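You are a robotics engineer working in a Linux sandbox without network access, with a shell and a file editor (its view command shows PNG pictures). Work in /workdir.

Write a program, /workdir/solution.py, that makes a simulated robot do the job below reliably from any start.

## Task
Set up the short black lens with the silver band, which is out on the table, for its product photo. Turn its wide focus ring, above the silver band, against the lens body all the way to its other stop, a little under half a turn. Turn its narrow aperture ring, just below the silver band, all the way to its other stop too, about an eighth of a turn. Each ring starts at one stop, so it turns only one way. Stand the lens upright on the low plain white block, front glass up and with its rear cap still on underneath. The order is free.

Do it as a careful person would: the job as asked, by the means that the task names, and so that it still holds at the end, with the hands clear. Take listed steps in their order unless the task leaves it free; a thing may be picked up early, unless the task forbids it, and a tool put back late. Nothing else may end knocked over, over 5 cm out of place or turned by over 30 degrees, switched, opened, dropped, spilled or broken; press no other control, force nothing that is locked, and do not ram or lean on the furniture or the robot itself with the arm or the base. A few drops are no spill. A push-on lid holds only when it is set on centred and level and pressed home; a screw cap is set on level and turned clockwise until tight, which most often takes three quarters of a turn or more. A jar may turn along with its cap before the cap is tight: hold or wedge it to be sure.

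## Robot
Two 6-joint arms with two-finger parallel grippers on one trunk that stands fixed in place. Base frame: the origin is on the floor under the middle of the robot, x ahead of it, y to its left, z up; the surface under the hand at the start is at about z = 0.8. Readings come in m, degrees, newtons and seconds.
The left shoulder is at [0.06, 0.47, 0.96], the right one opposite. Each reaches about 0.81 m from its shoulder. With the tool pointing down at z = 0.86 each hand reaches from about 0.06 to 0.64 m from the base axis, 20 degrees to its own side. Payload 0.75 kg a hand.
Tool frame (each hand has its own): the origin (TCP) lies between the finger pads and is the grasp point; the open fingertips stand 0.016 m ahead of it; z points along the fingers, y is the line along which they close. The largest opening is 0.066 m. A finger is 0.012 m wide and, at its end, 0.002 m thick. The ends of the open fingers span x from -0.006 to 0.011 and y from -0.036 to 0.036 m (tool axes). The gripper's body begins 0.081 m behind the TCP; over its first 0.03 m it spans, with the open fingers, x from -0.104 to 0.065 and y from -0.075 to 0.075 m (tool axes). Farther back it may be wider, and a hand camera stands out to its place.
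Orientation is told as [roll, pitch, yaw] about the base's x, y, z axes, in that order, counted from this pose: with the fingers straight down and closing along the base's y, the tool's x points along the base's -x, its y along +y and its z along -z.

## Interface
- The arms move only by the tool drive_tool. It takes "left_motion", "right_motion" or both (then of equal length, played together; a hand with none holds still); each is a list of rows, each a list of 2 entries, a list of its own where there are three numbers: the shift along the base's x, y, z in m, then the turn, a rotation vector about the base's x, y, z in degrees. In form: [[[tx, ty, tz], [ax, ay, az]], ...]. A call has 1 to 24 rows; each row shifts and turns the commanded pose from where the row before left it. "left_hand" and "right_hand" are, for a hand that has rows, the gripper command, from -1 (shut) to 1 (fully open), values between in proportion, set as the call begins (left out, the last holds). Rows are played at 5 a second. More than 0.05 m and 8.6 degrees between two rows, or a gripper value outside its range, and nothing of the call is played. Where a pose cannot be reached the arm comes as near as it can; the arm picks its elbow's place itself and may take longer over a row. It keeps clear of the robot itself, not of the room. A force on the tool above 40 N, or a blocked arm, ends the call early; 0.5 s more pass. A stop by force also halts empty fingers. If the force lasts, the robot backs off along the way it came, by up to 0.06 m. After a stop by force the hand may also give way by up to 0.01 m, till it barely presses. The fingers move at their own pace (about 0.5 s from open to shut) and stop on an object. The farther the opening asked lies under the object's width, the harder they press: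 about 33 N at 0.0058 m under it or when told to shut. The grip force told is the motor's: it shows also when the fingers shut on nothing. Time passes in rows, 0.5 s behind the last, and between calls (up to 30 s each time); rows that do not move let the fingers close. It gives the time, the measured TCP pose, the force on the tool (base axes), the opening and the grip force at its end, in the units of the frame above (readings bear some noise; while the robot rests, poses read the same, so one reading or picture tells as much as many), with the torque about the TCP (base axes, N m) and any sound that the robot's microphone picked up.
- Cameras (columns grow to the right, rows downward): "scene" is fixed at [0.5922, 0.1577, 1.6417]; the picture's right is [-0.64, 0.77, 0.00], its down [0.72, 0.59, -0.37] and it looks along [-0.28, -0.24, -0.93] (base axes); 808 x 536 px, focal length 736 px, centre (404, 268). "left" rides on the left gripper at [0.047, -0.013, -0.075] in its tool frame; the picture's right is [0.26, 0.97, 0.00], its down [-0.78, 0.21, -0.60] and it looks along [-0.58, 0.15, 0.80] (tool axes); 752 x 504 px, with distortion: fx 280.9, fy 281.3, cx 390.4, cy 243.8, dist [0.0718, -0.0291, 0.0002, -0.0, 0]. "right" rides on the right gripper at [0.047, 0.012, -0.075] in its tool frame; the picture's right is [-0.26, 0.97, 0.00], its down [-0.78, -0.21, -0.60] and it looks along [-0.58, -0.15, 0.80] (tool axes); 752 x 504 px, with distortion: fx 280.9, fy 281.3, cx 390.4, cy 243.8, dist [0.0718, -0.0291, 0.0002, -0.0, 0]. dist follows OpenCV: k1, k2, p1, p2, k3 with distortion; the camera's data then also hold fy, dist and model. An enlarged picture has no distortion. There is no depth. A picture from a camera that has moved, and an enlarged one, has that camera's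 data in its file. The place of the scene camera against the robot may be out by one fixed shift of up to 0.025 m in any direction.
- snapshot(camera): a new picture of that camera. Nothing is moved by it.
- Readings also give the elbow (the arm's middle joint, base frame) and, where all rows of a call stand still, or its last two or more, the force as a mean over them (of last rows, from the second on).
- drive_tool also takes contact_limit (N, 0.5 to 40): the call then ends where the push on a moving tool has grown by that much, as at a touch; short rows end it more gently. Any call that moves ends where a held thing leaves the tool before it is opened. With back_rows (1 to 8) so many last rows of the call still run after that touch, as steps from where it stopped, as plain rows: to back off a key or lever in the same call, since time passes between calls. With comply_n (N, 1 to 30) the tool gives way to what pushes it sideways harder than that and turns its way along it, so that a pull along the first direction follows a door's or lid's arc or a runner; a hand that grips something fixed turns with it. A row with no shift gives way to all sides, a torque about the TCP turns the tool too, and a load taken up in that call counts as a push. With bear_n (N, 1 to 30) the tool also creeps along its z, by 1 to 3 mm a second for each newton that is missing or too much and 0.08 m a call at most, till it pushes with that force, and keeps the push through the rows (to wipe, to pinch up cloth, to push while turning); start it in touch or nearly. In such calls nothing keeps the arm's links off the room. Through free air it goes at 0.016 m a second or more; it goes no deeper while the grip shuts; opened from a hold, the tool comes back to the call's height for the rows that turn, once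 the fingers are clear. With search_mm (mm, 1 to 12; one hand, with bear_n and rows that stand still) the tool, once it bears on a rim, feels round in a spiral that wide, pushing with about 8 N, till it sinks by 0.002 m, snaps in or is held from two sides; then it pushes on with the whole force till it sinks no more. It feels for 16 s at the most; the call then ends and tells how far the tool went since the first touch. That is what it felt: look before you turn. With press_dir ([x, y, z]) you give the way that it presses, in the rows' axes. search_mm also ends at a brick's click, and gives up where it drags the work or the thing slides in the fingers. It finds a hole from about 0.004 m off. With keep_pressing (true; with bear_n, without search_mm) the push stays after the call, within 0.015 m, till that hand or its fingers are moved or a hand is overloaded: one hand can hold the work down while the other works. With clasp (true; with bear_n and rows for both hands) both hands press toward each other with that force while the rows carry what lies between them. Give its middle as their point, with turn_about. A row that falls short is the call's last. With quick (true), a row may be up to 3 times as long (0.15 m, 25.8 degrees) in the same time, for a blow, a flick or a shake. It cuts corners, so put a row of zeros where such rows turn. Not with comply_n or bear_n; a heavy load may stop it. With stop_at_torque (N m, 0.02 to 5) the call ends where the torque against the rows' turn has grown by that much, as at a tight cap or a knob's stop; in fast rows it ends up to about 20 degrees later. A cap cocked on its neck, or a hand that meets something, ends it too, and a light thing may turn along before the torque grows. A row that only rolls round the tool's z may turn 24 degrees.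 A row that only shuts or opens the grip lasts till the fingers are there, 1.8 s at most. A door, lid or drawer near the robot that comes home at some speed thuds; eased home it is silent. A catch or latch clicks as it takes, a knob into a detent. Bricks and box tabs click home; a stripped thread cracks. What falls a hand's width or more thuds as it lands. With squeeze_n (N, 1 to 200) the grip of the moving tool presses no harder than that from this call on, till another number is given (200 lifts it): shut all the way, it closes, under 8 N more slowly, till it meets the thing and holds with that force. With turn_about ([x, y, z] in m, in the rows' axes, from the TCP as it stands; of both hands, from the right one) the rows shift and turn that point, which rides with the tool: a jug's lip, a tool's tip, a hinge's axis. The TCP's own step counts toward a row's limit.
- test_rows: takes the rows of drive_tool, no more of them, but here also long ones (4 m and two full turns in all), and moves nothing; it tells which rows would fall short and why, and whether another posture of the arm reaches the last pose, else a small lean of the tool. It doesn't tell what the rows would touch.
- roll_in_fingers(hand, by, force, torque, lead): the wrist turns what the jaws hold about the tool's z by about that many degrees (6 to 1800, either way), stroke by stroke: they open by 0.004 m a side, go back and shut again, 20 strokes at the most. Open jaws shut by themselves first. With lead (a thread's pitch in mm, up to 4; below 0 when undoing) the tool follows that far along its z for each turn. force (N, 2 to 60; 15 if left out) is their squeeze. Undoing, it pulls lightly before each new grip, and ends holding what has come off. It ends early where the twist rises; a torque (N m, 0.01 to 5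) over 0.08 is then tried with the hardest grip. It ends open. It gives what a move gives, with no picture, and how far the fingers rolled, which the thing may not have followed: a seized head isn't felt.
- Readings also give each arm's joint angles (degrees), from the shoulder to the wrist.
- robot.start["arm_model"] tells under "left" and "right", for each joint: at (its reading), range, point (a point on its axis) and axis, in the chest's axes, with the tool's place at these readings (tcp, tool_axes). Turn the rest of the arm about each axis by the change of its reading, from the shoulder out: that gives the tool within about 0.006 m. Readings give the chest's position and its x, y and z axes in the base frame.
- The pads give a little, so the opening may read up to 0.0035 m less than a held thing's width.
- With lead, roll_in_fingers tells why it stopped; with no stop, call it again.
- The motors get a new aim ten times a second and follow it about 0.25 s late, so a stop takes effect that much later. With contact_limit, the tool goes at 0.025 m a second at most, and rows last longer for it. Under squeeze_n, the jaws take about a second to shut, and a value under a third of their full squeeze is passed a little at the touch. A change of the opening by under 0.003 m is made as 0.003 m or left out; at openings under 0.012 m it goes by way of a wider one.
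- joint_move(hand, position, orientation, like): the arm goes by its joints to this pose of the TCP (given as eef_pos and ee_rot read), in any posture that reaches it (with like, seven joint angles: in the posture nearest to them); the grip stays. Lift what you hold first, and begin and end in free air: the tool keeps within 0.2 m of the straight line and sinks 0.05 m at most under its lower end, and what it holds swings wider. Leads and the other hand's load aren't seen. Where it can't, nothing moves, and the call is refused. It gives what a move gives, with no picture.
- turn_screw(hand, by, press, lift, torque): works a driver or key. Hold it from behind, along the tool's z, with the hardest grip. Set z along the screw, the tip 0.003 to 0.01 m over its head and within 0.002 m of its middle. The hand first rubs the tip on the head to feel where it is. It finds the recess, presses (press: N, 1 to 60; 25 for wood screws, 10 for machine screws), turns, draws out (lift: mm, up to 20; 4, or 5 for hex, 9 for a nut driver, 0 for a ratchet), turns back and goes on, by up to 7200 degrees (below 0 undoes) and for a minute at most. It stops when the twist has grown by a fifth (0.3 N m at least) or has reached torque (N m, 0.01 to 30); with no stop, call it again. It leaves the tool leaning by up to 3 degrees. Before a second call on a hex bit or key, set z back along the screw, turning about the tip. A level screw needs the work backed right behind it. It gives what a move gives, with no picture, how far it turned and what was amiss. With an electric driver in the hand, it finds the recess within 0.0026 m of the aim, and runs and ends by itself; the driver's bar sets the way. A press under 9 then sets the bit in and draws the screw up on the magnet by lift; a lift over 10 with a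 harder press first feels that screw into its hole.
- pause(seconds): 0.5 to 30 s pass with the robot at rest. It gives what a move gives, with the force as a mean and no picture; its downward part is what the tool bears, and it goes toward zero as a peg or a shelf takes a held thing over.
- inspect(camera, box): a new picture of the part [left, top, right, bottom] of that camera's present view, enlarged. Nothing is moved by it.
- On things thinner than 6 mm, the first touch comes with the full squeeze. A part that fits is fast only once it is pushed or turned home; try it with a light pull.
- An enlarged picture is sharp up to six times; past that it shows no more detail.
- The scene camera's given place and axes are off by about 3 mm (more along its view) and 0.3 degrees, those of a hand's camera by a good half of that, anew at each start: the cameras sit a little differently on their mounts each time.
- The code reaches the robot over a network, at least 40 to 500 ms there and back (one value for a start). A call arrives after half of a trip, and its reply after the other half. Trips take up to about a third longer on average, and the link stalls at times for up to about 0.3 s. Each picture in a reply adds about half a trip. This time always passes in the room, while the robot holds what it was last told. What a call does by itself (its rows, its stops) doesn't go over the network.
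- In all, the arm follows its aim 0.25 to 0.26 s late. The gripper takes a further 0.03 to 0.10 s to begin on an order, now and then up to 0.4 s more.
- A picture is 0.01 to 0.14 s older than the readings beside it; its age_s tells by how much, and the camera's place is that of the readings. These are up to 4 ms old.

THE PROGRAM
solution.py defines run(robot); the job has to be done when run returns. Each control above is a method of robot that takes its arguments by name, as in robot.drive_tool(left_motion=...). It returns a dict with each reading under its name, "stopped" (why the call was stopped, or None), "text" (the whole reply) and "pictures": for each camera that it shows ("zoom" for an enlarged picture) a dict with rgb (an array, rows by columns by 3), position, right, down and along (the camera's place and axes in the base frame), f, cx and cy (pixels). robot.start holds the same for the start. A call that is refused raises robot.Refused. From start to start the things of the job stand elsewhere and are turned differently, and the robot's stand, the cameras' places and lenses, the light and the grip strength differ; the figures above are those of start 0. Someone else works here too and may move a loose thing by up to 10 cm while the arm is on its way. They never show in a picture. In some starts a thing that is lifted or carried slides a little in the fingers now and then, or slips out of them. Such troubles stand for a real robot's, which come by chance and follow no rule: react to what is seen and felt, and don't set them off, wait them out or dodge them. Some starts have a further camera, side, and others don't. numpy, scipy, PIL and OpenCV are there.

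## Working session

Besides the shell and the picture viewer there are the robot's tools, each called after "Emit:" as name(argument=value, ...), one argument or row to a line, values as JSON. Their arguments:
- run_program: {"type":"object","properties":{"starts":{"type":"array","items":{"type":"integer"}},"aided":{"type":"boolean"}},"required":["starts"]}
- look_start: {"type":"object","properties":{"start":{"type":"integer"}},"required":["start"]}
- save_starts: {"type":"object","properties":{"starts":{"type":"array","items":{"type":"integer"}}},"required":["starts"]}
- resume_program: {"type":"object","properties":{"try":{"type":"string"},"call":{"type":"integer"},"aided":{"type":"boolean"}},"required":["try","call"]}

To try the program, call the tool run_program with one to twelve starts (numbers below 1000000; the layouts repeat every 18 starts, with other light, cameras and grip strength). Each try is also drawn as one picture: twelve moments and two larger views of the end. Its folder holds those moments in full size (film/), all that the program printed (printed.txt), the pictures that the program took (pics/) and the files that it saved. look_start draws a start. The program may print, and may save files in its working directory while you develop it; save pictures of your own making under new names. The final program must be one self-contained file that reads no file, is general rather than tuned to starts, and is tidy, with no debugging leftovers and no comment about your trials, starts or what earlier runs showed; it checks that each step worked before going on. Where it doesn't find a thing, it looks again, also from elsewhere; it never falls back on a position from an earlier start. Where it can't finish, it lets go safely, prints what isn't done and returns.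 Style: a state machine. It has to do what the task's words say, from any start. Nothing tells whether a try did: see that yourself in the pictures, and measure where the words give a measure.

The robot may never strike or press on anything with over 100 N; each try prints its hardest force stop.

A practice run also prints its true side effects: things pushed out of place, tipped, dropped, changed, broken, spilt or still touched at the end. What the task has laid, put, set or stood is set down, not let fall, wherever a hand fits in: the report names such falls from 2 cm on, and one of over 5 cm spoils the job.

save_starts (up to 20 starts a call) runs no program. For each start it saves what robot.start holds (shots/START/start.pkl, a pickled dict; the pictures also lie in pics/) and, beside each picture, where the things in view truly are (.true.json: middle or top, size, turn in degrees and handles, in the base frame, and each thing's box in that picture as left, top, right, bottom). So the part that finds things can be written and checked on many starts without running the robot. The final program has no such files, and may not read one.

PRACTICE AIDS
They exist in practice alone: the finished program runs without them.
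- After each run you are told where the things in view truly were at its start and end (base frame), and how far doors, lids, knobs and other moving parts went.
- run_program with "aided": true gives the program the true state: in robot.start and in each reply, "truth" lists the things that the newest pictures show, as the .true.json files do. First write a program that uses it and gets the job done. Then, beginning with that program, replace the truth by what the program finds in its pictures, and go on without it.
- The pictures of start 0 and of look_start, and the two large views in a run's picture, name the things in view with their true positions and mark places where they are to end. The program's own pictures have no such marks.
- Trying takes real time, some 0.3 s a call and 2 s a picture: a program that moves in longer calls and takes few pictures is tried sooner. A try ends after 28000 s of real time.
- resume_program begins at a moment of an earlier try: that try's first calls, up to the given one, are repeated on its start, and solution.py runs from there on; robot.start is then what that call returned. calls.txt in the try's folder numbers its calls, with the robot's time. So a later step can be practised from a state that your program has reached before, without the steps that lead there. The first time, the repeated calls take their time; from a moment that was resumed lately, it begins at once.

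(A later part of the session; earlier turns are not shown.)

```bash
cd /workdir; python3 -c "
import pickle,json,glob,numpy as np
from PIL import Image
for s in range(18):
    d=pickle.load(open(f'shots/{s}/start.pkl','rb'))
    T={}
    for f in glob.glob(f'shots/{s}/pics/*.true.json'):
        j=json.load(open(f))
        L=j if isinstance(j,list) else j.get('things',j)
        for t in L: T[t['name']]=t
    print(s,d['left_eef_pos'],d['right_eef_pos'],d['chest position'] if 'chest position' in d else '', {c:(p['rgb'].shape,np.round(p['position'],2).tolist(),p['f']) for c,p in d['pictures'].items()})
    for n,t in T.items(): print('    ',{k:v for k,v in t.items() if k!='box'})
" | head -150
```

```text
0 [0.3235, 0.1452, 1.0413] [0.3243, -0.1434, 1.0627] [-0.0001, 0.0, 0.9601] {'scene': ((536, 808, 3), [0.59, 0.16, 1.64], 736.3), 'right': ((504, 752, 3), [0.28, -0.13, 1.14], 280.9), 'left': ((504, 752, 3), [0.28, 0.13, 1.12], 280.9)}
     {'name': 'focus ring', 'centre': [0.49, 0.09, 0.857], 'moves': 'turns', 'axis': [0.0, 0.0, 1.0], 'pivot': [0.49, 0.09, 0.857], 'now': 0.0, 'shut_open': [0.0, 150.0]}
     {'name': 'fixed telephoto aperture ring', 'centre': [0.49, 0.09, 0.818], 'moves': 'turns', 'axis': [0.0, 0.0, 1.0], 'pivot': [0.49, 0.09, 0.818], 'now': 0.0, 'shut_open': [0.0, 45.0]}
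     {'name': 'rear lens cap', 'centre': [0.49, 0.09, 0.806], 'size': [0.058, 0.058, 0.012], 'yaw': -90.0, 'tilt': 0, 'foot_top_z': [0.8, 0.812]}
     {'name': 'low display block', 'centre': [0.509, -0.076, 0.82], 'size': [0.09, 0.09, 0.04], 'yaw': -120.0, 'tilt': 0, 'foot_top_z': [0.8, 0.84]}
     {'name': 'fixed telephoto lens', 'centre': [0.49, 0.09, 0.848], 'size': [0.06, 0.06, 0.084], 'yaw': -90.0, 'tilt': 0, 'foot_top_z': [0.806, 0.89]}
     {'name': 'zip pull', 'centre': [0.662, 0.32, 0.86], 'size': [0.044, 0.028, 0.008], 'yaw': -169.0, 'tilt': 77, 'foot_top_z': [0.838, 0.883]}
1 [0.3381, 0.1064, 1.0402] [0.3626, -0.2086, 1.0413] [-0.0001, -0.0001, 0.9599] {'scene': ((536, 808, 3), [0.8, -0.06, 1.97], 736.3), 'right': ((504, 752, 3), [0.32, -0.2, 1.12], 280.9), 'left': ((504, 752, 3), [0.29, 0.09, 1.12], 280.9), 'side': ((320, 512, 3), [0.25, 0.11, 1.65], 439.6)}
     {'name': 'focus ring', 'centre': [0.49, 0.04, 0.857], 'moves': 'turns', 'axis': [0.0, 0.0, 1.0], 'pivot': [0.49, 0.04, 0.857], 'now': 0.0, 'shut_open': [0.0, 150.0]}
     {'name': 'fixed telephoto aperture ring', 'centre': [0.49, 0.04, 0.818], 'moves': 'turns', 'axis': [0.0, 0.0, 1.0], 'pivot': [0.49, 0.04, 0.818], 'now': 0.0, 'shut_open': [0.0, 45.0]}
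     {'name': 'rear lens cap', 'centre': [0.49, 0.04, 0.806], 'size': [0.058, 0.058, 0.012], 'yaw': -90.0, 'tilt': 0, 'foot_top_z': [0.8, 0.812]}
     {'name': 'low display block', 'centre': [0.539, -0.118, 0.82], 'size': [0.09, 0.09, 0.04], 'yaw': 30.0, 'tilt': 0, 'foot_top_z': [0.8, 0.84]}
     {'name': 'fixed telephoto lens', 'centre': [0.49, 0.04, 0.848], 'size': [0.06, 0.06, 0.084], 'yaw': -90.0, 'tilt': 0, 'foot_top_z': [0.806, 0.89]}
     {'name': 'zip pull', 'centre': [0.662, 0.27, 0.86], 'size': [0.044, 0.028, 0.008], 'yaw': -169.0, 'tilt': 77, 'foot_top_z': [0.838, 0.883]}
2 [0.3196, 0.1527, 1.0411] [0.3301, -0.1282, 1.0405] [0.0, -0.0002, 0.9599] {'scene': ((536, 808, 3), [0.37, 0.14, 1.68], 736.3), 'right': ((504, 752, 3), [0.28, -0.11, 1.12], 280.9), 'left': ((504, 752, 3), [0.27, 0.14, 1.12], 280.9), 'side': ((320, 512, 3), [-0.07, 0.52, 1.19], 439.6)}
     {'name': 'focus ring', 'centre': [0.44, 0.09, 0.857], 'moves': 'turns', 'axis': [0.0, 0.0, 1.0], 'pivot': [0.44, 0.09, 0.857], 'now': 0.0, 'shut_open': [0.0, 150.0]}
     {'name': 'fixed telephoto aperture ring', 'centre': [0.44, 0.09, 0.818], 'moves': 'turns', 'axis': [0.0, 0.0, 1.0], 'pivot': [0.44, 0.09, 0.818], 'now': 0.0, 'shut_open': [0.0, 45.0]}
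     {'name': 'rear lens cap', 'centre': [0.44, 0.09, 0.806], 'size': [0.058, 0.058, 0.012], 'yaw': -90.0, 'tilt': 0, 'foot_top_z': [0.8, 0.812]}
     {'name': 'low display block', 'centre': [0.452, -0.107, 0.82], 'size': [0.09, 0.09, 0.04], 'yaw': 59.0, 'tilt': 0, 'foot_top_z': [0.8, 0.84]}
     {'name': 'fixed telephoto lens', 'centre': [0.44, 0.09, 0.848], 'size': [0.06, 0.06, 0.084], 'yaw': -90.0, 'tilt': 0, 'foot_top_z': [0.806, 0.89]}
     {'name': 'zip pull', 'centre': [0.741, 0.294, 1.031], 'size': [0.053, 0.032, 0.008], 'yaw': -84.0, 'tilt': 18, 'foot_top_z': [1.019, 1.043]}
3 [0.3055, 0.1805, 1.079] [0.265, -0.1188, 1.1028] [-0.0002, -0.0001, 0.96] {'scene': ((536, 808, 3), [0.29, -0.07, 1.68], 736.3), 'right': ((504, 752, 3), [0.22, -0.11, 1.18], 280.9), 'left': ((504, 752, 3), [0.26, 0.17, 1.15], 280.9), 'side': ((320, 512, 3), [-0.11, 0.49, 1.22], 439.6)}
     {'name': 'focus ring', 'centre': [0.44, 0.09, 0.857], 'moves': 'turns', 'axis': [0.0, 0.0, 1.0], 'pivot': [0.44, 0.09, 0.857], 'now': 0.0, 'shut_open': [0.0, 150.0]}
     {'name': 'fixed telephoto aperture ring', 'centre': [0.44, 0.09, 0.818], 'moves': 'turns', 'axis': [0.0, 0.0, 1.0], 'pivot': [0.44, 0.09, 0.818], 'now': 0.0, 'shut_open': [0.0, 45.0]}
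     {'name': 'rear lens cap', 'centre': [0.44, 0.09, 0.806], 'size': [0.058, 0.058, 0.012], 'yaw': -90.0, 'tilt': 0, 'foot_top_z': [0.8, 0.812]}
     {'name': 'low display block', 'centre': [0.47, -0.073, 0.82], 'size': [0.09, 0.09, 0.04], 'yaw': -96.0, 'tilt': 0, 'foot_top_z': [0.8, 0.84]}
     {'name': 'fixed telephoto lens', 'centre': [0.44, 0.09, 0.848], 'size': [0.06, 0.06, 0.084], 'yaw': -90.0, 'tilt': 0, 'foot_top_z': [0.806, 0.89]}
     {'name': 'zip pull', 'centre': [0.612, 0.32, 0.86], 'size': [0.044, 0.028, 0.008], 'yaw': -169.0, 'tilt': 77, 'foot_top_z': [0.838, 0.883]}
4 [0.2899, 0.2043, 1.1408] [0.2876, -0.0362, 1.0393] [-0.0001, 0.0001, 0.9601] {'scene': ((536, 808, 3), [0.59, -0.07, 1.63], 654.5), 'right': ((504, 752, 3), [0.24, -0.02, 1.12], 280.9), 'left': ((504, 752, 3), [0.24, 0.19, 1.22], 280.9), 'side': ((320, 512, 3), [0.45, 0.39, 1.97], 439.6)}
     {'name': 'focus ring', 'centre': [0.54, 0.14, 0.857], 'moves': 'turns', 'axis': [0.0, 0.0, 1.0], 'pivot': [0.54, 0.14, 0.857], 'now': 0.0, 'shut_open': [0.0, 150.0]}
     {'name': 'fixed telephoto aperture ring', 'centre': [0.54, 0.14, 0.818], 'moves': 'turns', 'axis': [0.0, 0.0, 1.0], 'pivot': [0.54, 0.14, 0.818], 'now': 0.0, 'shut_open': [0.0, 45.0]}
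     {'name': 'rear lens cap', 'centre': [0.54, 0.14, 0.806], 'size': [0.058, 0.058, 0.012], 'yaw': -90.0, 'tilt': 0, 'foot_top_z': [0.8, 0.812]}
     {'name': 'low display block', 'centre': [0.552, 0.02, 0.82], 'size': [0.09, 0.09, 0.04], 'yaw': 176.0, 'tilt': 0, 'foot_top_z': [0.8, 0.84]}
     {'name': 'fixed telephoto lens', 'centre': [0.54, 0.14, 0.848], 'size': [0.06, 0.06, 0.084], 'yaw': -90.0, 'tilt': 0, 'foot_top_z': [0.806, 0.89]}
5 [0.2722, 0.1016, 1.0727] [0.3264, -0.1367, 1.0403] [-0.0, -0.0, 0.9598] {'scene': ((536, 808, 3), [0.68, -0.03, 1.64], 736.3), 'right': ((504, 752, 3), [0.28, -0.12, 1.12], 280.9), 'left': ((504, 752, 3), [0.23, 0.09, 1.15], 280.9), 'side': ((320, 512, 3), [0.24, 0.32, 1.96], 439.6)}
     {'name': 'focus ring', 'centre': [0.49, 0.04, 0.857], 'moves': 'turns', 'axis': [0.0, 0.0, 1.0], 'pivot': [0.49, 0.04, 0.857], 'now': 0.0, 'shut_open': [0.0, 150.0]}
     {'name': 'fixed telephoto aperture ring', 'centre': [0.49, 0.04, 0.818], 'moves': 'turns', 'axis': [0.0, 0.0, 1.0], 'pivot': [0.49, 0.04, 0.818], 'now': 0.0, 'shut_open': [0.0, 45.0]}
     {'name': 'rear lens cap', 'centre': [0.49, 0.04, 0.806], 'size': [0.058, 0.058, 0.012], 'yaw': -90.0, 'tilt': 0, 'foot_top_z': [0.8, 0.812]}
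     {'name': 'low display block', 'centre': [0.531, -0.127, 0.82], 'size': [0.09, 0.09, 0.04], 'yaw': -100.0, 'tilt': 0, 'foot_top_z': [0.8, 0.84]}
     {'name': 'fixed telephoto lens', 'centre': [0.49, 0.04, 0.848], 'size': [0.06, 0.06, 0.084], 'yaw': -90.0, 'tilt': 0, 'foot_top_z': [0.806, 0.89]}
6 [0.3262, 0.1385, 1.0411] [0.3345, -0.1163, 1.0406] [-0.0, -0.0, 0.9601] {'scene': ((536, 808, 3), [0.25, 0.02, 1.67], 736.3), 'right': ((504, 752, 3), [0.29, -0.1, 1.12], 280.9), 'left': ((504, 752, 3), [0.28, 0.13, 1.12], 280.9)}
     {'name': 'focus ring', 'centre': [0.49, 0.09, 0.857], 'moves': 'turns', 'axis': [0.0, 0.0, 1.0], 'pivot': [0.49, 0.09, 0.857], 'now': 0.0, 'shut_open': [0.0, 150.0]}
     {'name': 'fixed telephoto aperture ring', 'centre': [0.49, 0.09, 0.818], 'moves': 'turns', 'axis': [0.0, 0.0, 1.0], 'pivot': [0.49, 0.09, 0.818], 'now': 0.0, 'shut_open': [0.0, 45.0]}
     {'name': 'rear lens cap', 'centre': [0.49, 0.09, 0.806], 'size': [0.058, 0.058, 0.012], 'yaw': -90.0, 'tilt': 0, 'foot_top_z': [0.8, 0.812]}
     {'name': 'low display block', 'centre': [0.514, -0.07, 0.82], 'size': [0.09, 0.09, 0.04], 'yaw': 38.0, 'tilt': 0, 'foot_top_z': [0.8, 0.84]}
     {'name': 'fixed telephoto lens', 'centre': [0.49, 0.09, 0.848], 'size': [0.06, 0.06, 0.084], 'yaw': -90.0, 'tilt': 0, 'foot_top_z': [0.806, 0.89]}
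     {'name': 'zip pull', 'centre': [0.662, 0.32, 0.86], 'size': [0.044, 0.028, 0.008], 'yaw': -169.0, 'tilt': 77, 'foot_top_z': [0.838, 0.883]}
7 [0.3294, 0.1304, 1.0408] [0.2638, -0.1212, 1.0937] [0.0002, 0.0, 0.96] {'scene': ((536, 808, 3), [0.62, 0.09, 1.67], 736.3), 'right': ((504, 752, 3), [0.22, -0.11, 1.17], 280.9), 'left': ((504, 752, 3), [0.28, 0.12, 1.12], 280.9), 'side': ((320, 512, 3), [0.14, -0.06, 2.01], 439.6)}
     {'name': 'focus ring', 'centre': [0.54, 0.04, 0.857], 'moves': 'turns', 'axis': [0.0, 0.0, 1.0], 'pivot': [0.54, 0.04, 0.857], 'now': 0.0, 'shut_open': [0.0, 150.0]}
     {'name': 'fixed telephoto aperture ring', 'centre': [0.54, 0.04, 0.818], 'moves': 'turns', 'axis': [0.0, 0.0, 1.0], 'pivot': [0.54, 0.04, 0.818], 'now': 0.0, 'shut_open': [0.0, 45.0]}
     {'name': 'rear lens cap', 'centre': [0.54, 0.04, 0.806], 'size': [0.058, 0.058, 0.012], 'yaw': -90.0, 'tilt': 0, 'foot_top_z': [0.8, 0.812]}
     {'name': 'low display block', 'centre': [0.573, -0.118, 0.82], 'size': [0.09, 0.09, 0.04], 'yaw': 5.0, 'tilt': 0, 'foot_top_z': [0.8, 0.84]}
     {'name': 'fixed telephoto lens', 'centre': [0.54, 0.04, 0.848], 'size': [0.06, 0.06, 0.084], 'yaw': -90.0, 'tilt': 0, 'foot_top_z': [0.806, 0.89]}
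     {'name': 'zip pull', 'centre': [0.712, 0.27, 0.86], 'size': [0.044, 0.028, 0.008], 'yaw': -169.0, 'tilt': 77, 'foot_top_z': [0.838, 0.883]}
8 [0.3572, 0.2175, 1.0413] [0.3369, -0.1095, 1.0406] [0.0001, -0.0001, 0.9601] {'scene': ((536, 808, 3), [0.7, -0.05, 2.0], 736.3), 'right': ((504, 752, 3), [0.29, -0.1, 1.12], 280.9), 'left': ((504, 752, 3), [0.31, 0.2, 1.12], 280.9), 'side': ((320, 512, 3), [0.16, 0.18, 1.67], 439.6)}
     {'name': 'focus ring', 'centre': [0.44, 0.09, 0.857], 'moves': 'turns', 'axis': [0.0, 0.0, 1.0], 'pivot': [0.44, 0.09, 0.857], 'now': 0.0, 'shut_open': [0.0, 150.0]}
     {'name': 'fixed telephoto aperture ring', 'centre': [0.44, 0.09, 0.818], 'moves': 'turns', 'axis': [0.0, 0.0, 1.0], 'pivot': [0.44, 0.09, 0.818], 'now': 0.0, 'shut_open': [0.0, 45.0]}
     {'name': 'rear lens cap', 'centre': [0.44, 0.09, 0.806], 'size': [0.058, 0.058, 0.012], 'yaw': -90.0, 'tilt': 0, 'foot_top_z': [0.8, 0.812]}
     {'name': 'low display block', 'centre': [0.465, -0.085, 0.82], 'size': [0.09, 0.09, 0.04], 'yaw': -73.0, 'tilt': 0, 'foot_top_z': [0.8, 0.84]}
     {'name': 'fixed telephoto lens', 'centre': [0.44, 0.09, 0.848], 'size': [0.06, 0.06, 0.084], 'yaw': -90.0, 'tilt': 0, 'foot_top_z': [0.806, 0.89]}
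     {'name': 'zip pull', 'centre': [0.741, 0.293, 1.031], 'size': [0.053, 0.032, 0.008], 'yaw': -84.0, 'tilt': 18, 'foot_top_z': [1.019, 1.043]}
     {'name': 'card door', 'centre': [0.644, 0.497, 0.936], 'moves': 'turns', 'axis': [0.0, 1.0, 0.0], 'pivot': [0.65, 0.499, 0.936], 'now': -0.0, 'shut_open': [0.0, 120.0]}
     {'name': 'battery door', 'centre': [0.668, 0.464, 0.915], 'moves': 'turns', 'axis': [0.0, 0.0, -1.0], 'pivot': [0.646, 0.464, 0.915], 'now': 0.0, 'shut_open': [0.0, 110.0]}
     {'name': 'flash battery door', 'centre': [0.696, 0.407, 0.873], 'moves': 'turns', 'axis': [0.0, 1.0, 0.0], 'pivot': [0.716, 0.407, 0.873], 'now': -0.0, 'shut_open': [0.0, 120.0]}
     {'name': 'flash gun', 'centre': [0.709, 0.407, 0.842], 'size': [0.06, 0.038, 0.1], 'yaw': 153.0, 'tilt': 90, 'foot_top_z': [0.812, 0.872]}
9 [0.3515, 0.227, 1.0748] [0.3427, -0.0896, 1.0403] [0.0002, 0.0001, 0.9598] {'scene': ((536, 808, 3), [0.57, 0.28, 1.64], 736.3), 'right': ((504, 752, 3), [0.3, -0.08, 1.12], 280.9), 'left': ((504, 752, 3), [0.31, 0.21, 1.15], 280.9), 'side': ((320, 512, 3), [0.73, -0.19, 1.96], 439.6)}
     {'name': 'focus ring', 'centre': [0.49, 0.09, 0.857], 'moves': 'turns', 'axis': [0.0, 0.0, 1.0], 'pivot': [0.49, 0.09, 0.857], 'now': 0.0, 'shut_open': [0.0, 150.0]}
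     {'name': 'fixed telephoto aperture ring', 'centre': [0.49, 0.09, 0.818], 'moves': 'turns', 'axis': [0.0, 0.0, 1.0], 'pivot': [0.49, 0.09, 0.818], 'now': 0.0, 'shut_open': [0.0, 45.0]}
     {'name': 'rear lens cap', 'centre': [0.49, 0.09, 0.806], 'size': [0.058, 0.058, 0.012], 'yaw': -90.0, 'tilt': 0, 'foot_top_z': [0.8, 0.812]}
     {'name': 'low display block', 'centre': [0.512, -0.049, 0.82], 'size': [0.09, 0.09, 0.04], 'yaw': 77.0, 'tilt': 0, 'foot_top_z': [0.8, 0.84]}
     {'name': 'fixed telephoto lens', 'centre': [0.49, 0.09, 0.848], 'size': [0.06, 0.06, 0.084], 'yaw': -90.0, 'tilt': 0, 'foot_top_z': [0.806, 0.89]}
     {'name': 'zip pull', 'centre': [0.74, 0.26, 0.849], 'size': [0.04, 0.022, 0.008], 'yaw': -91.0, 'tilt': 81, 'foot_top_z': [0.828, 0.869]}
10 [0.3354, 0.251, 1.1067] [0.2871, -0.0429, 1.0611] [0.0, -0.0001, 0.9598] {'scene': ((536, 808, 3), [0.3, -0.04, 1.68], 736.3), 'right': ((504, 752, 3), [0.24, -0.03, 1.14], 280.9), 'left': ((504, 752, 3), [0.29, 0.24, 1.18], 280.9)}
     {'name': 'focus ring', 'centre': [0.44, 0.14, 0.857], 'moves': 'turns', 'axis': [0.0, 0.0, 1.0], 'pivot': [0.44, 0.14, 0.857], 'now': 0.0, 'shut_open': [0.0, 150.0]}
     {'name': 'fixed telephoto aperture ring', 'centre': [0.44, 0.14, 0.818], 'moves': 'turns', 'axis': [0.0, 0.0, 1.0], 'pivot': [0.44, 0.14, 0.818], 'now': 0.0, 'shut_open': [0.0, 45.0]}
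     {'name': 'rear lens cap', 'centre': [0.44, 0.14, 0.806], 'size': [0.058, 0.058, 0.012], 'yaw': -90.0, 'tilt': 0, 'foot_top_z': [0.8, 0.812]}
     {'name': 'low display block', 'centre': [0.471, 0.009, 0.82], 'size': [0.09, 0.09, 0.04], 'yaw': -137.0, 'tilt': 0, 'foot_top_z': [0.8, 0.84]}
     {'name': 'fixed telephoto lens', 'centre': [0.44, 0.14, 0.848], 'size': [0.06, 0.06, 0.084], 'yaw': -90.0, 'tilt': 0, 'foot_top_z': [0.806, 0.89]}
     {'name': 'zip pull', 'centre': [0.69, 0.31, 0.849], 'size': [0.04, 0.022, 0.008], 'yaw': -91.0, 'tilt': 81, 'foot_top_z': [0.828, 0.869]}
11 [0.2637, 0.1215, 1.09] [0.3384, -0.1046, 1.0401] [0.0001, -0.0, 0.96] {'scene': ((536, 808, 3), [0.38, -0.11, 1.68], 736.3), 'right': ((504, 752, 3), [0.29, -0.09, 1.12], 280.9), 'left': ((504, 752, 3), [0.22, 0.11, 1.17], 280.9)}
     {'name': 'focus ring', 'centre': [0.49, 0.09, 0.857], 'moves': 'turns', 'axis': [0.0, 0.0, 1.0], 'pivot': [0.49, 0.09, 0.857], 'now': 0.0, 'shut_open': [0.0, 150.0]}
     {'name': 'fixed telephoto aperture ring', 'centre': [0.49, 0.09, 0.818], 'moves': 'turns', 'axis': [0.0, 0.0, 1.0], 'pivot': [0.49, 0.09, 0.818], 'now': 0.0, 'shut_open': [0.0, 45.0]}
     {'name': 'rear lens cap', 'centre': [0.49, 0.09, 0.806], 'size': [0.058, 0.058, 0.012], 'yaw': -90.0, 'tilt': 0, 'foot_top_z': [0.8, 0.812]}
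     {'name': 'low display block', 'centre': [0.532, -0.063, 0.82], 'size': [0.09, 0.09, 0.04], 'yaw': 38.0, 'tilt': 0, 'foot_top_z': [0.8, 0.84]}
     {'name': 'fixed telephoto lens', 'centre': [0.49, 0.09, 0.848], 'size': [0.06, 0.06, 0.084], 'yaw': -90.0, 'tilt': 0, 'foot_top_z': [0.806, 0.89]}
12 [0.3041, 0.182, 1.0836] [0.2798, -0.0757, 1.0609] [-0.0, 0.0, 0.9598] {'scene': ((536, 808, 3), [0.53, -0.16, 1.65], 703.4), 'right': ((504, 752, 3), [0.23, -0.06, 1.14], 280.9), 'left': ((504, 752, 3), [0.26, 0.17, 1.16], 280.9), 'side': ((320, 512, 3), [0.56, 0.37, 1.97], 439.6)}
     {'name': 'focus ring', 'centre': [0.44, 0.09, 0.857], 'moves': 'turns', 'axis': [0.0, 0.0, 1.0], 'pivot': [0.44, 0.09, 0.857], 'now': 0.0, 'shut_open': [0.0, 150.0]}
     {'name': 'fixed telephoto aperture ring', 'centre': [0.44, 0.09, 0.818], 'moves': 'turns', 'axis': [0.0, 0.0, 1.0], 'pivot': [0.44, 0.09, 0.818], 'now': 0.0, 'shut_open': [0.0, 45.0]}
     {'name': 'rear lens cap', 'centre': [0.44, 0.09, 0.806], 'size': [0.058, 0.058, 0.012], 'yaw': -90.0, 'tilt': 0, 'foot_top_z': [0.8, 0.812]}
     {'name': 'low display block', 'centre': [0.485, -0.04, 0.82], 'size': [0.09, 0.09, 0.04], 'yaw': 57.0, 'tilt': 0, 'foot_top_z': [0.8, 0.84]}
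     {'name': 'fixed telephoto lens', 'centre': [0.44, 0.09, 0.848], 'size': [0.06, 0.06, 0.084], 'yaw': -90.0, 'tilt': 0, 'foot_top_z': [0.806, 0.89]}
     {'name': 'zip pull', 'centre': [0.612, 0.32, 0.86], 'size': [0.044, 0.028, 0.008], 'yaw': -169.0, 'tilt': 77, 'foot_top_z': [0.838, 0.883]}
13 [0.3201, 0.1522, 1.0411] [0.3411, -0.0961, 1.0402] [-0.0001, 0.0001, 0.96] {'scene': ((536, 808, 3), [0.35, 0.01, 1.7], 736.3), 'right': ((504, 752, 3), [0.3, -0.08, 1.12], 280.9), 'left': ((504, 752, 3), [0.27, 0.14, 1.12], 280.9)}
     {'name': 'focus ring', 'centre': [0.49, 0.09, 0.857], 'moves': 'turns', 'axis': [0.0, 0.0, 1.0], 'pivot': [0.49, 0.09, 0.857], 'now': 0.0, 'shut_open': [0.0, 150.0]}
     {'name': 'fixed telephoto aperture ring', 'centre': [0.49, 0.09, 0.818], 'moves': 'turns', 'axis': [0.0, 0.0, 1.0], 'pivot': [0.49, 0.09, 0.818], 'now': 0.0, 'shut_open': [0.0, 45.0]}
     {'name': 'rear lens cap', 'centre': [0.49, 0.09, 0.806], 'size': [0.058, 0.058, 0.012], 'yaw': -90.0, 'tilt': 0, 'foot_top_z': [0.8, 0.812]}
     {'name': 'low display block', 'centre': [0.531, -0.114, 0.82], 'size': [0.09, 0.09, 0.04], 'yaw': 118.0, 'tilt': 0, 'foot_top_z': [0.8, 0.84]}
     {'name': 'fixed telephoto lens', 'centre': [0.49, 0.09, 0.848], 'size': [0.06, 0.06, 0.084], 'yaw': -90.0, 'tilt': 0, 'foot_top_z': [0.806, 0.89]}
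     {'name': 'zip pull', 'centre': [0.662, 0.32, 0.86], 'size': [0.044, 0.028, 0.008], 'yaw': -169.0, 'tilt': 77, 'foot_top_z': [0.838, 0.883]}
14 [0.3256, 0.1397, 1.0404] [0.27, -0.107, 1.0988] [0.0001, -0.0002, 0.9601] {'scene': ((536, 808, 3), [0.58, -0.21, 1.65], 701.9), 'right': ((504, 752, 3), [0.22, -0.09, 1.18], 280.9), 'left': ((504, 752, 3), [0.28, 0.13, 1.12], 280.9), 'side': ((320, 512, 3), [0.52, 0.35, 1.98], 439.6)}
     {'name': 'focus ring', 'centre': [0.54, 0.04, 0.857], 'moves': 'turns', 'axis': [0.0, 0.0, 1.0], 'pivot': [0.54, 0.04, 0.857], 'now': 0.0, 'shut_open': [0.0, 150.0]}
     {'name': 'fixed telephoto aperture ring', 'centre': [0.54, 0.04, 0.818], 'moves': 'turns', 'axis': [0.0, 0.0, 1.0], 'pivot': [0.54, 0.04, 0.818], 'now': 0.0, 'shut_open': [0.0, 45.0]}
     {'name': 'rear lens cap', 'centre': [0.54, 0.04, 0.806], 'size': [0.058, 0.058, 0.012], 'yaw': -90.0, 'tilt': 0, 'foot_top_z': [0.8, 0.812]}
     {'name': 'low display block', 'centre': [0.57, -0.1, 0.82], 'size': [0.09, 0.09, 0.04], 'yaw': -82.0, 'tilt': 0, 'foot_top_z': [0.8, 0.84]}
     {'name': 'fixed telephoto lens', 'centre': [0.54, 0.04, 0.848], 'size': [0.06, 0.06, 0.084], 'yaw': -90.0, 'tilt': 0, 'foot_top_z': [0.806, 0.89]}
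     {'name': 'zip pull', 'centre': [0.712, 0.27, 0.86], 'size': [0.044, 0.028, 0.008], 'yaw': -169.0, 'tilt': 77, 'foot_top_z': [0.838, 0.883]}
15 [0.3242, 0.1427, 1.0414] [0.2636, -0.1206, 1.0945] [0.0, 0.0001, 0.96] {'scene': ((536, 808, 3), [0.52, 0.04, 1.67], 736.3), 'right': ((504, 752, 3), [0.22, -0.11, 1.17], 280.9), 'left': ((504, 752, 3), [0.28, 0.13, 1.12], 280.9), 'side': ((320, 512, 3), [0.06, -0.55, 1.23], 439.6)}
     {'name': 'focus ring', 'centre': [0.49, 0.09, 0.857], 'moves': 'turns', 'axis': [0.0, 0.0, 1.0], 'pivot': [0.49, 0.09, 0.857], 'now': 0.0, 'shut_open': [0.0, 150.0]}
     {'name': 'fixed telephoto aperture ring', 'centre': [0.49, 0.09, 0.818], 'moves': 'turns', 'axis': [0.0, 0.0, 1.0], 'pivot': [0.49, 0.09, 0.818], 'now': 0.0, 'shut_open': [0.0, 45.0]}
     {'name': 'rear lens cap', 'centre': [0.49, 0.09, 0.806], 'size': [0.058, 0.058, 0.012], 'yaw': -90.0, 'tilt': 0, 'foot_top_z': [0.8, 0.812]}
     {'name': 'low display block', 'centre': [0.5, -0.087, 0.82], 'size': [0.09, 0.09, 0.04], 'yaw': -73.0, 'tilt': 0, 'foot_top_z': [0.8, 0.84]}
     {'name': 'fixed telephoto lens', 'centre': [0.49, 0.09, 0.848], 'size': [0.06, 0.06, 0.084], 'yaw': -90.0, 'tilt': 0, 'foot_top_z': [0.806, 0.89]}
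     {'name': 'zip pull', 'centre': [0.662, 0.32, 0.86], 'size': [0.044, 0.028, 0.008], 'yaw': -169.0, 'tilt': 77, 'foot_top_z': [0.838, 0.883]}
16 [0.3405, 0.0966, 1.0408] [0.2682, -0.1106, 1.0816] [-0.0, -0.0, 0.96] {'scene': ((536, 808, 3), [0.37, -0.18, 1.68], 736.3), 'right': ((504, 752, 3), [0.22, -0.1, 1.16], 280.9), 'left': ((504, 752, 3), [0.29, 0.08, 1.12], 280.9), 'side': ((320, 512, 3), [-0.02, 0.46, 1.19], 439.6)}
     {'name': 'focus ring', 'centre': [0.49, 0.04, 0.857], 'moves': 'turns', 'axis': [0.0, 0.0, 1.0], 'pivot': [0.49, 0.04, 0.857], 'now': 0.0, 'shut_open': [0.0, 150.0]}
     {'name': 'fixed telephoto aperture ring', 'centre': [0.49, 0.04, 0.818], 'moves': 'turns', 'axis': [0.0, 0.0, 1.0], 'pivot': [0.49, 0.04, 0.818], 'now': 0.0, 'shut_open': [0.0, 45.0]}
     {'name': 'rear lens cap', 'centre': [0.49, 0.04, 0.806], 'size': [0.058, 0.058, 0.012], 'yaw': -90.0, 'tilt': 0, 'foot_top_z': [0.8, 0.812]}
     {'name': 'low display block', 'centre': [0.502, -0.152, 0.82], 'size': [0.09, 0.09, 0.04], 'yaw': 65.0, 'tilt': 0, 'foot_top_z': [0.8, 0.84]}
     {'name': 'fixed telephoto lens', 'centre': [0.49, 0.04, 0.848], 'size': [0.06, 0.06, 0.084], 'yaw': -90.0, 'tilt': 0, 'foot_top_z': [0.806, 0.89]}
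     {'name': 'zip pull', 'centre': [0.662, 0.27, 0.86], 'size': [0.044, 0.028, 0.008], 'yaw': -169.0, 'tilt': 77, 'foot_top_z': [0.838, 0.883]}
17 [0.275, 0.0921, 1.0771] [0.3312, -0.1247, 1.0409] [-0.0001, -0.0001, 0.96] {'scene': ((536, 808, 3), [0.66, 0.04, 1.66], 736.3), 'right': ((504, 752, 3), [0.29, -0.11, 1.12], 280.9), 'left': ((504, 752, 3), [0.23, 0.08, 1.15], 280.9), 'side': ((320, 512, 3), [0.16, -0.14, 2.0], 439.6)}
     {'name': 'focus ring', 'centre': [0.54, 0.04, 0.857], 'moves': 'turns', 'axis': [0.0, 0.0, 1.0], 'pivot': [0.54, 0.04, 0.857], 'now': 0.0, 'shut_open': [0.0, 150.0]}
     {'name': 'fixed telephoto aperture ring', 'centre': [0.54, 0.04, 0.818], 'moves': 'turns', 'axis': [0.0, 0.0, 1.0], 'pivot': [0.54, 0.04, 0.818], 'now': 0.0, 'shut_open': [0.0, 45.0]}
     {'name': 'rear lens cap', 'centre': [0.54, 0.04, 0.806], 'size': [0.058, 0.058, 0.012], 'yaw': -90.0, 'tilt': 0, 'foot_top_z': [0.8, 0.812]}
     {'name': 'low display block', 'centre': [0.584, -0.098, 0.82], 'size': [0.09, 0.09, 0.04], 'yaw': -126.0, 'tilt': 0, 'foot_top_z': [0.8, 0.84]}
     {'name': 'fixed telephoto lens', 'centre': [0.54, 0.04, 0.848], 'size': [0.06, 0.06, 0.084], 'yaw': -90.0, 'tilt': 0, 'foot_top_z': [0.806, 0.89]}
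```

```bash
cd /workdir; python3 -c "
import pickle,numpy as np
from PIL import Image, ImageDraw
for part in range(2):
    W=Image.new('RGB',(3*606,3*402))
    for i,s in enumerate(range(part*9,part*9+9)):
        d=pickle.load(open(f'shots/{s}/start.pkl','rb'))
        im=Image.fromarray(d['pictures']['scene']['rgb']).resize((606,402))
        ImageDraw.Draw(im).text((5,5),str(s),fill='red')
        W.paste(im,((i%3)*606,(i//3)*402))
    W.save(f'pics/scenes{part}.png')
"
```

```text
(no output)
```

View /workdir/pics/scenes0.png

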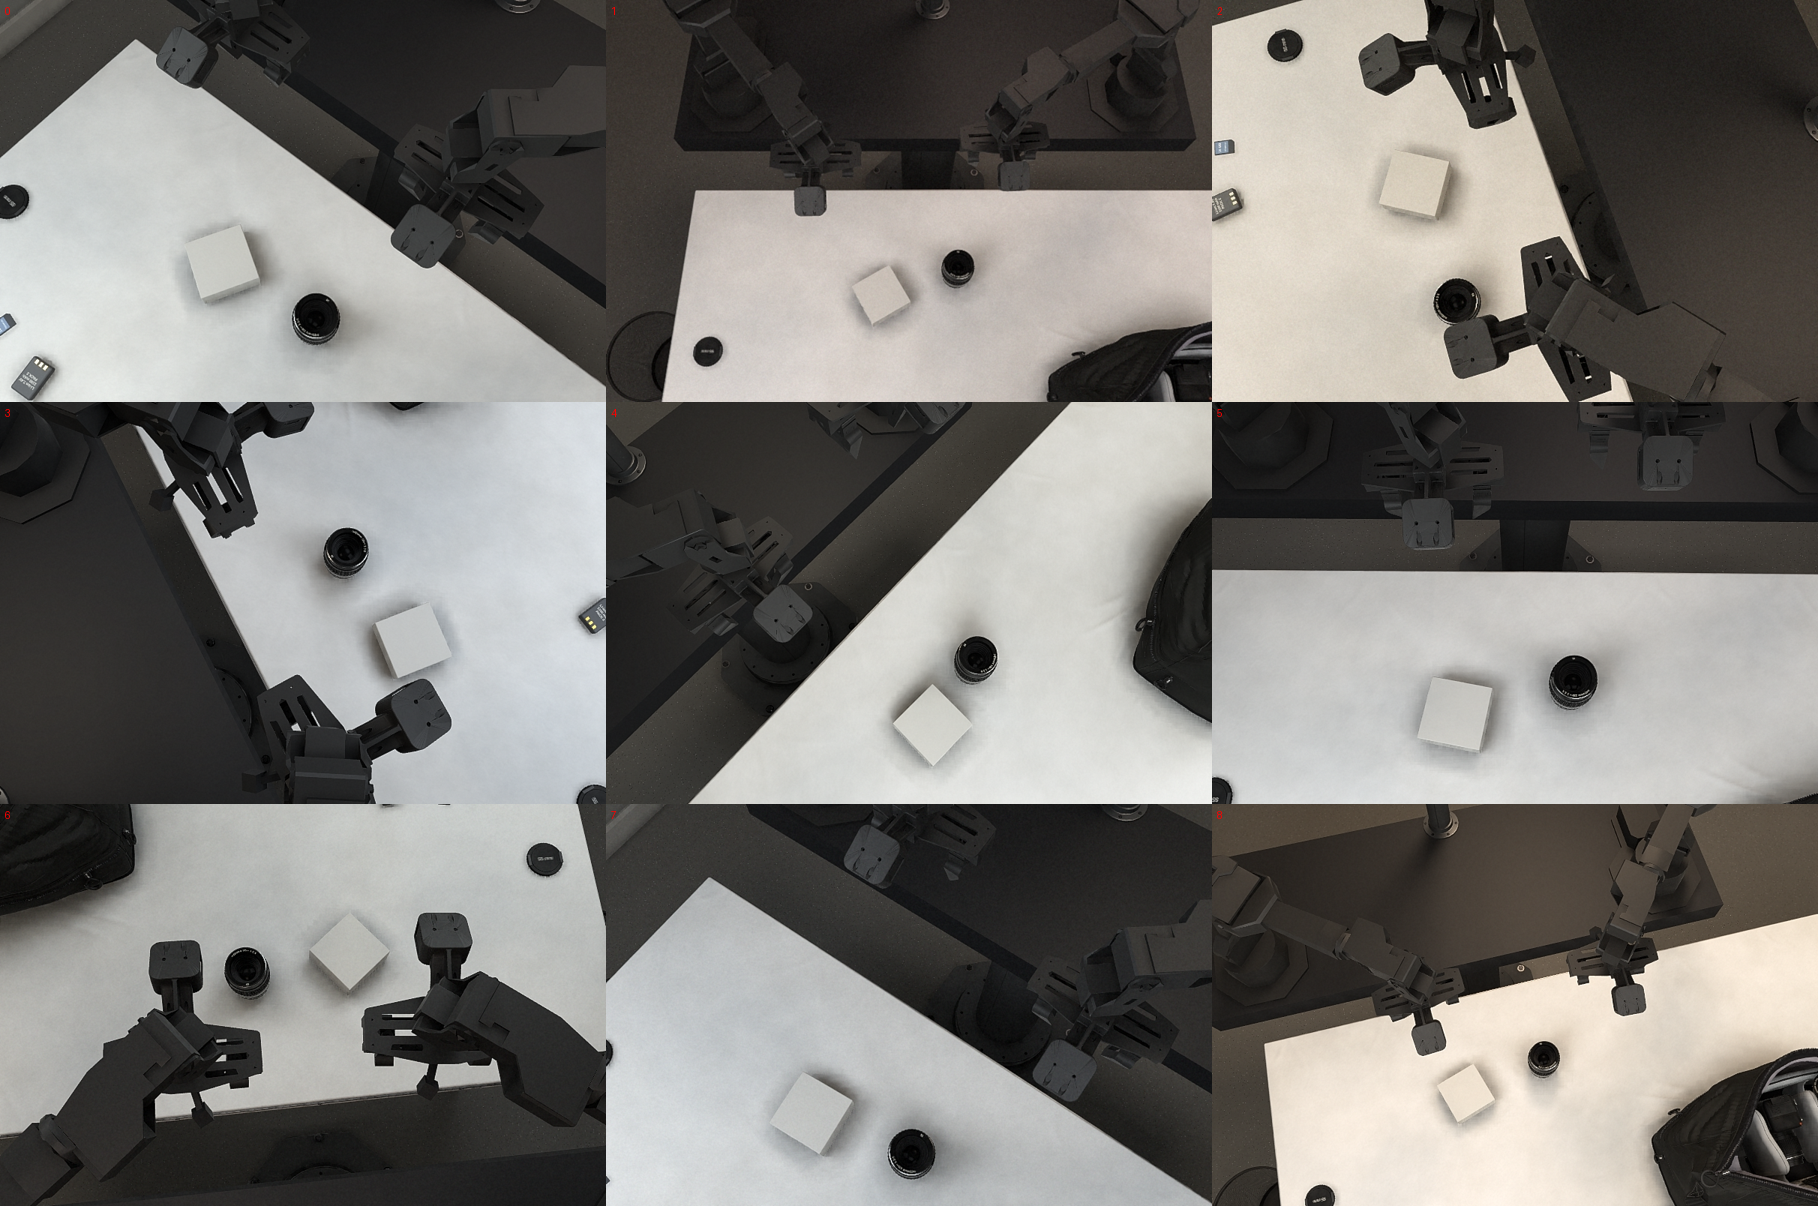

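View /workdir/pics/scenes1.png

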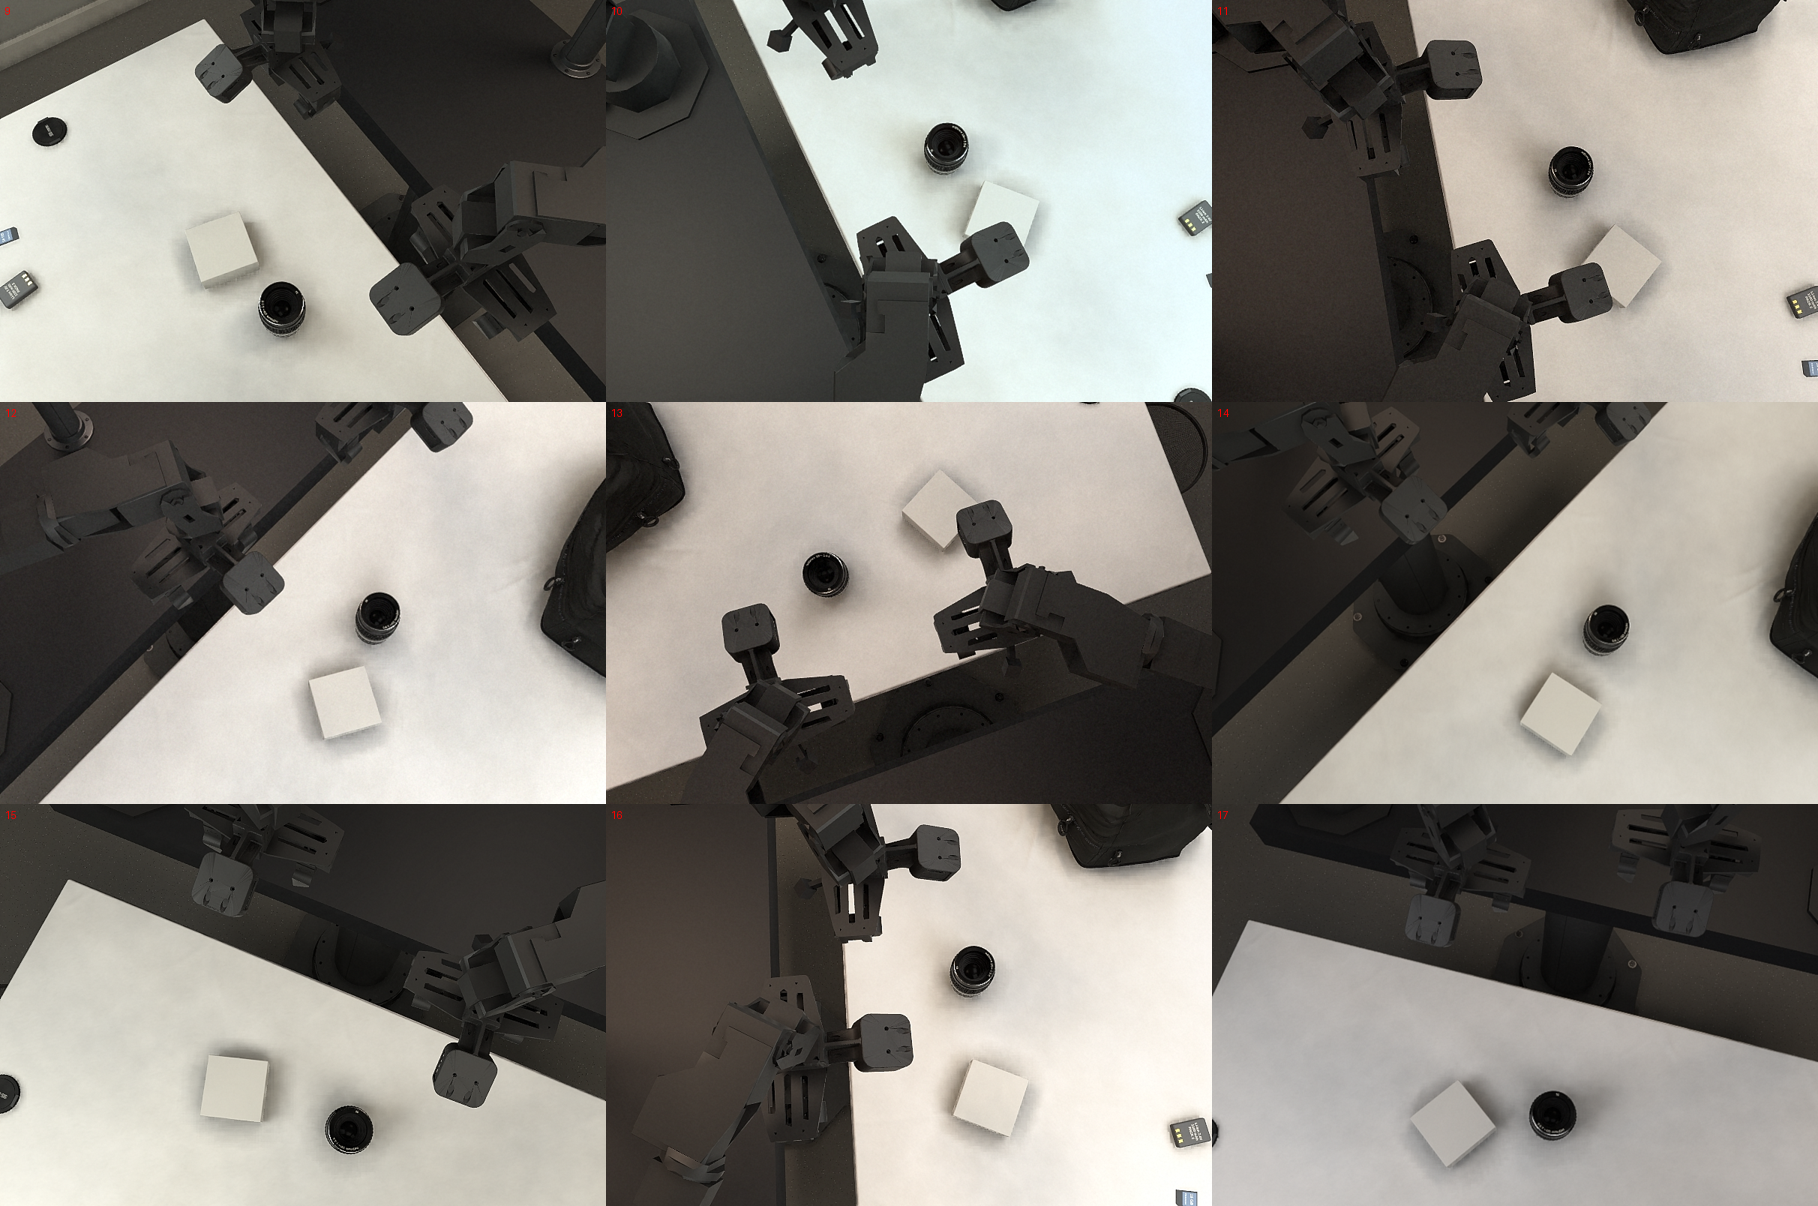

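```bash
cd /workdir; python3 -c "
import pickle,json,numpy as np
from PIL import Image, ImageDraw
ims=[]
for s in range(18):
    d=pickle.load(open(f'shots/{s}/start.pkl','rb'))
    for c in ['side','left','right']:
        if c not in d['pictures']: continue
        T=json.load(open(f'shots/{s}/pics/000_{c}.true.json'))['things']
        for t in T:
            if t['name']=='fixed telephoto lens' and 'box' in t:
                b=t['box']; cx,cy=(b[0]+b[2])//2,(b[1]+b[3])//2
                a=(255*(d['pictures'][c]['rgb']/255.)**0.6).astype('uint8')
                im=Image.fromarray(a).crop((cx-60,cy-60,cx+60,cy+60)).resize((240,240),Image.LANCZOS)
                ImageDraw.Draw(im).text((5,5),f'{s} {c}',fill='red'); ims.append(im)
W=Image.new('RGB',(240*7,240*((len(ims)+6)//7)))
for i,im in enumerate(ims): W.paste(im,((i%7)*240,(i//7)*240))
W.save('pics/lenses.png')
"
```

```text
(no output)
```

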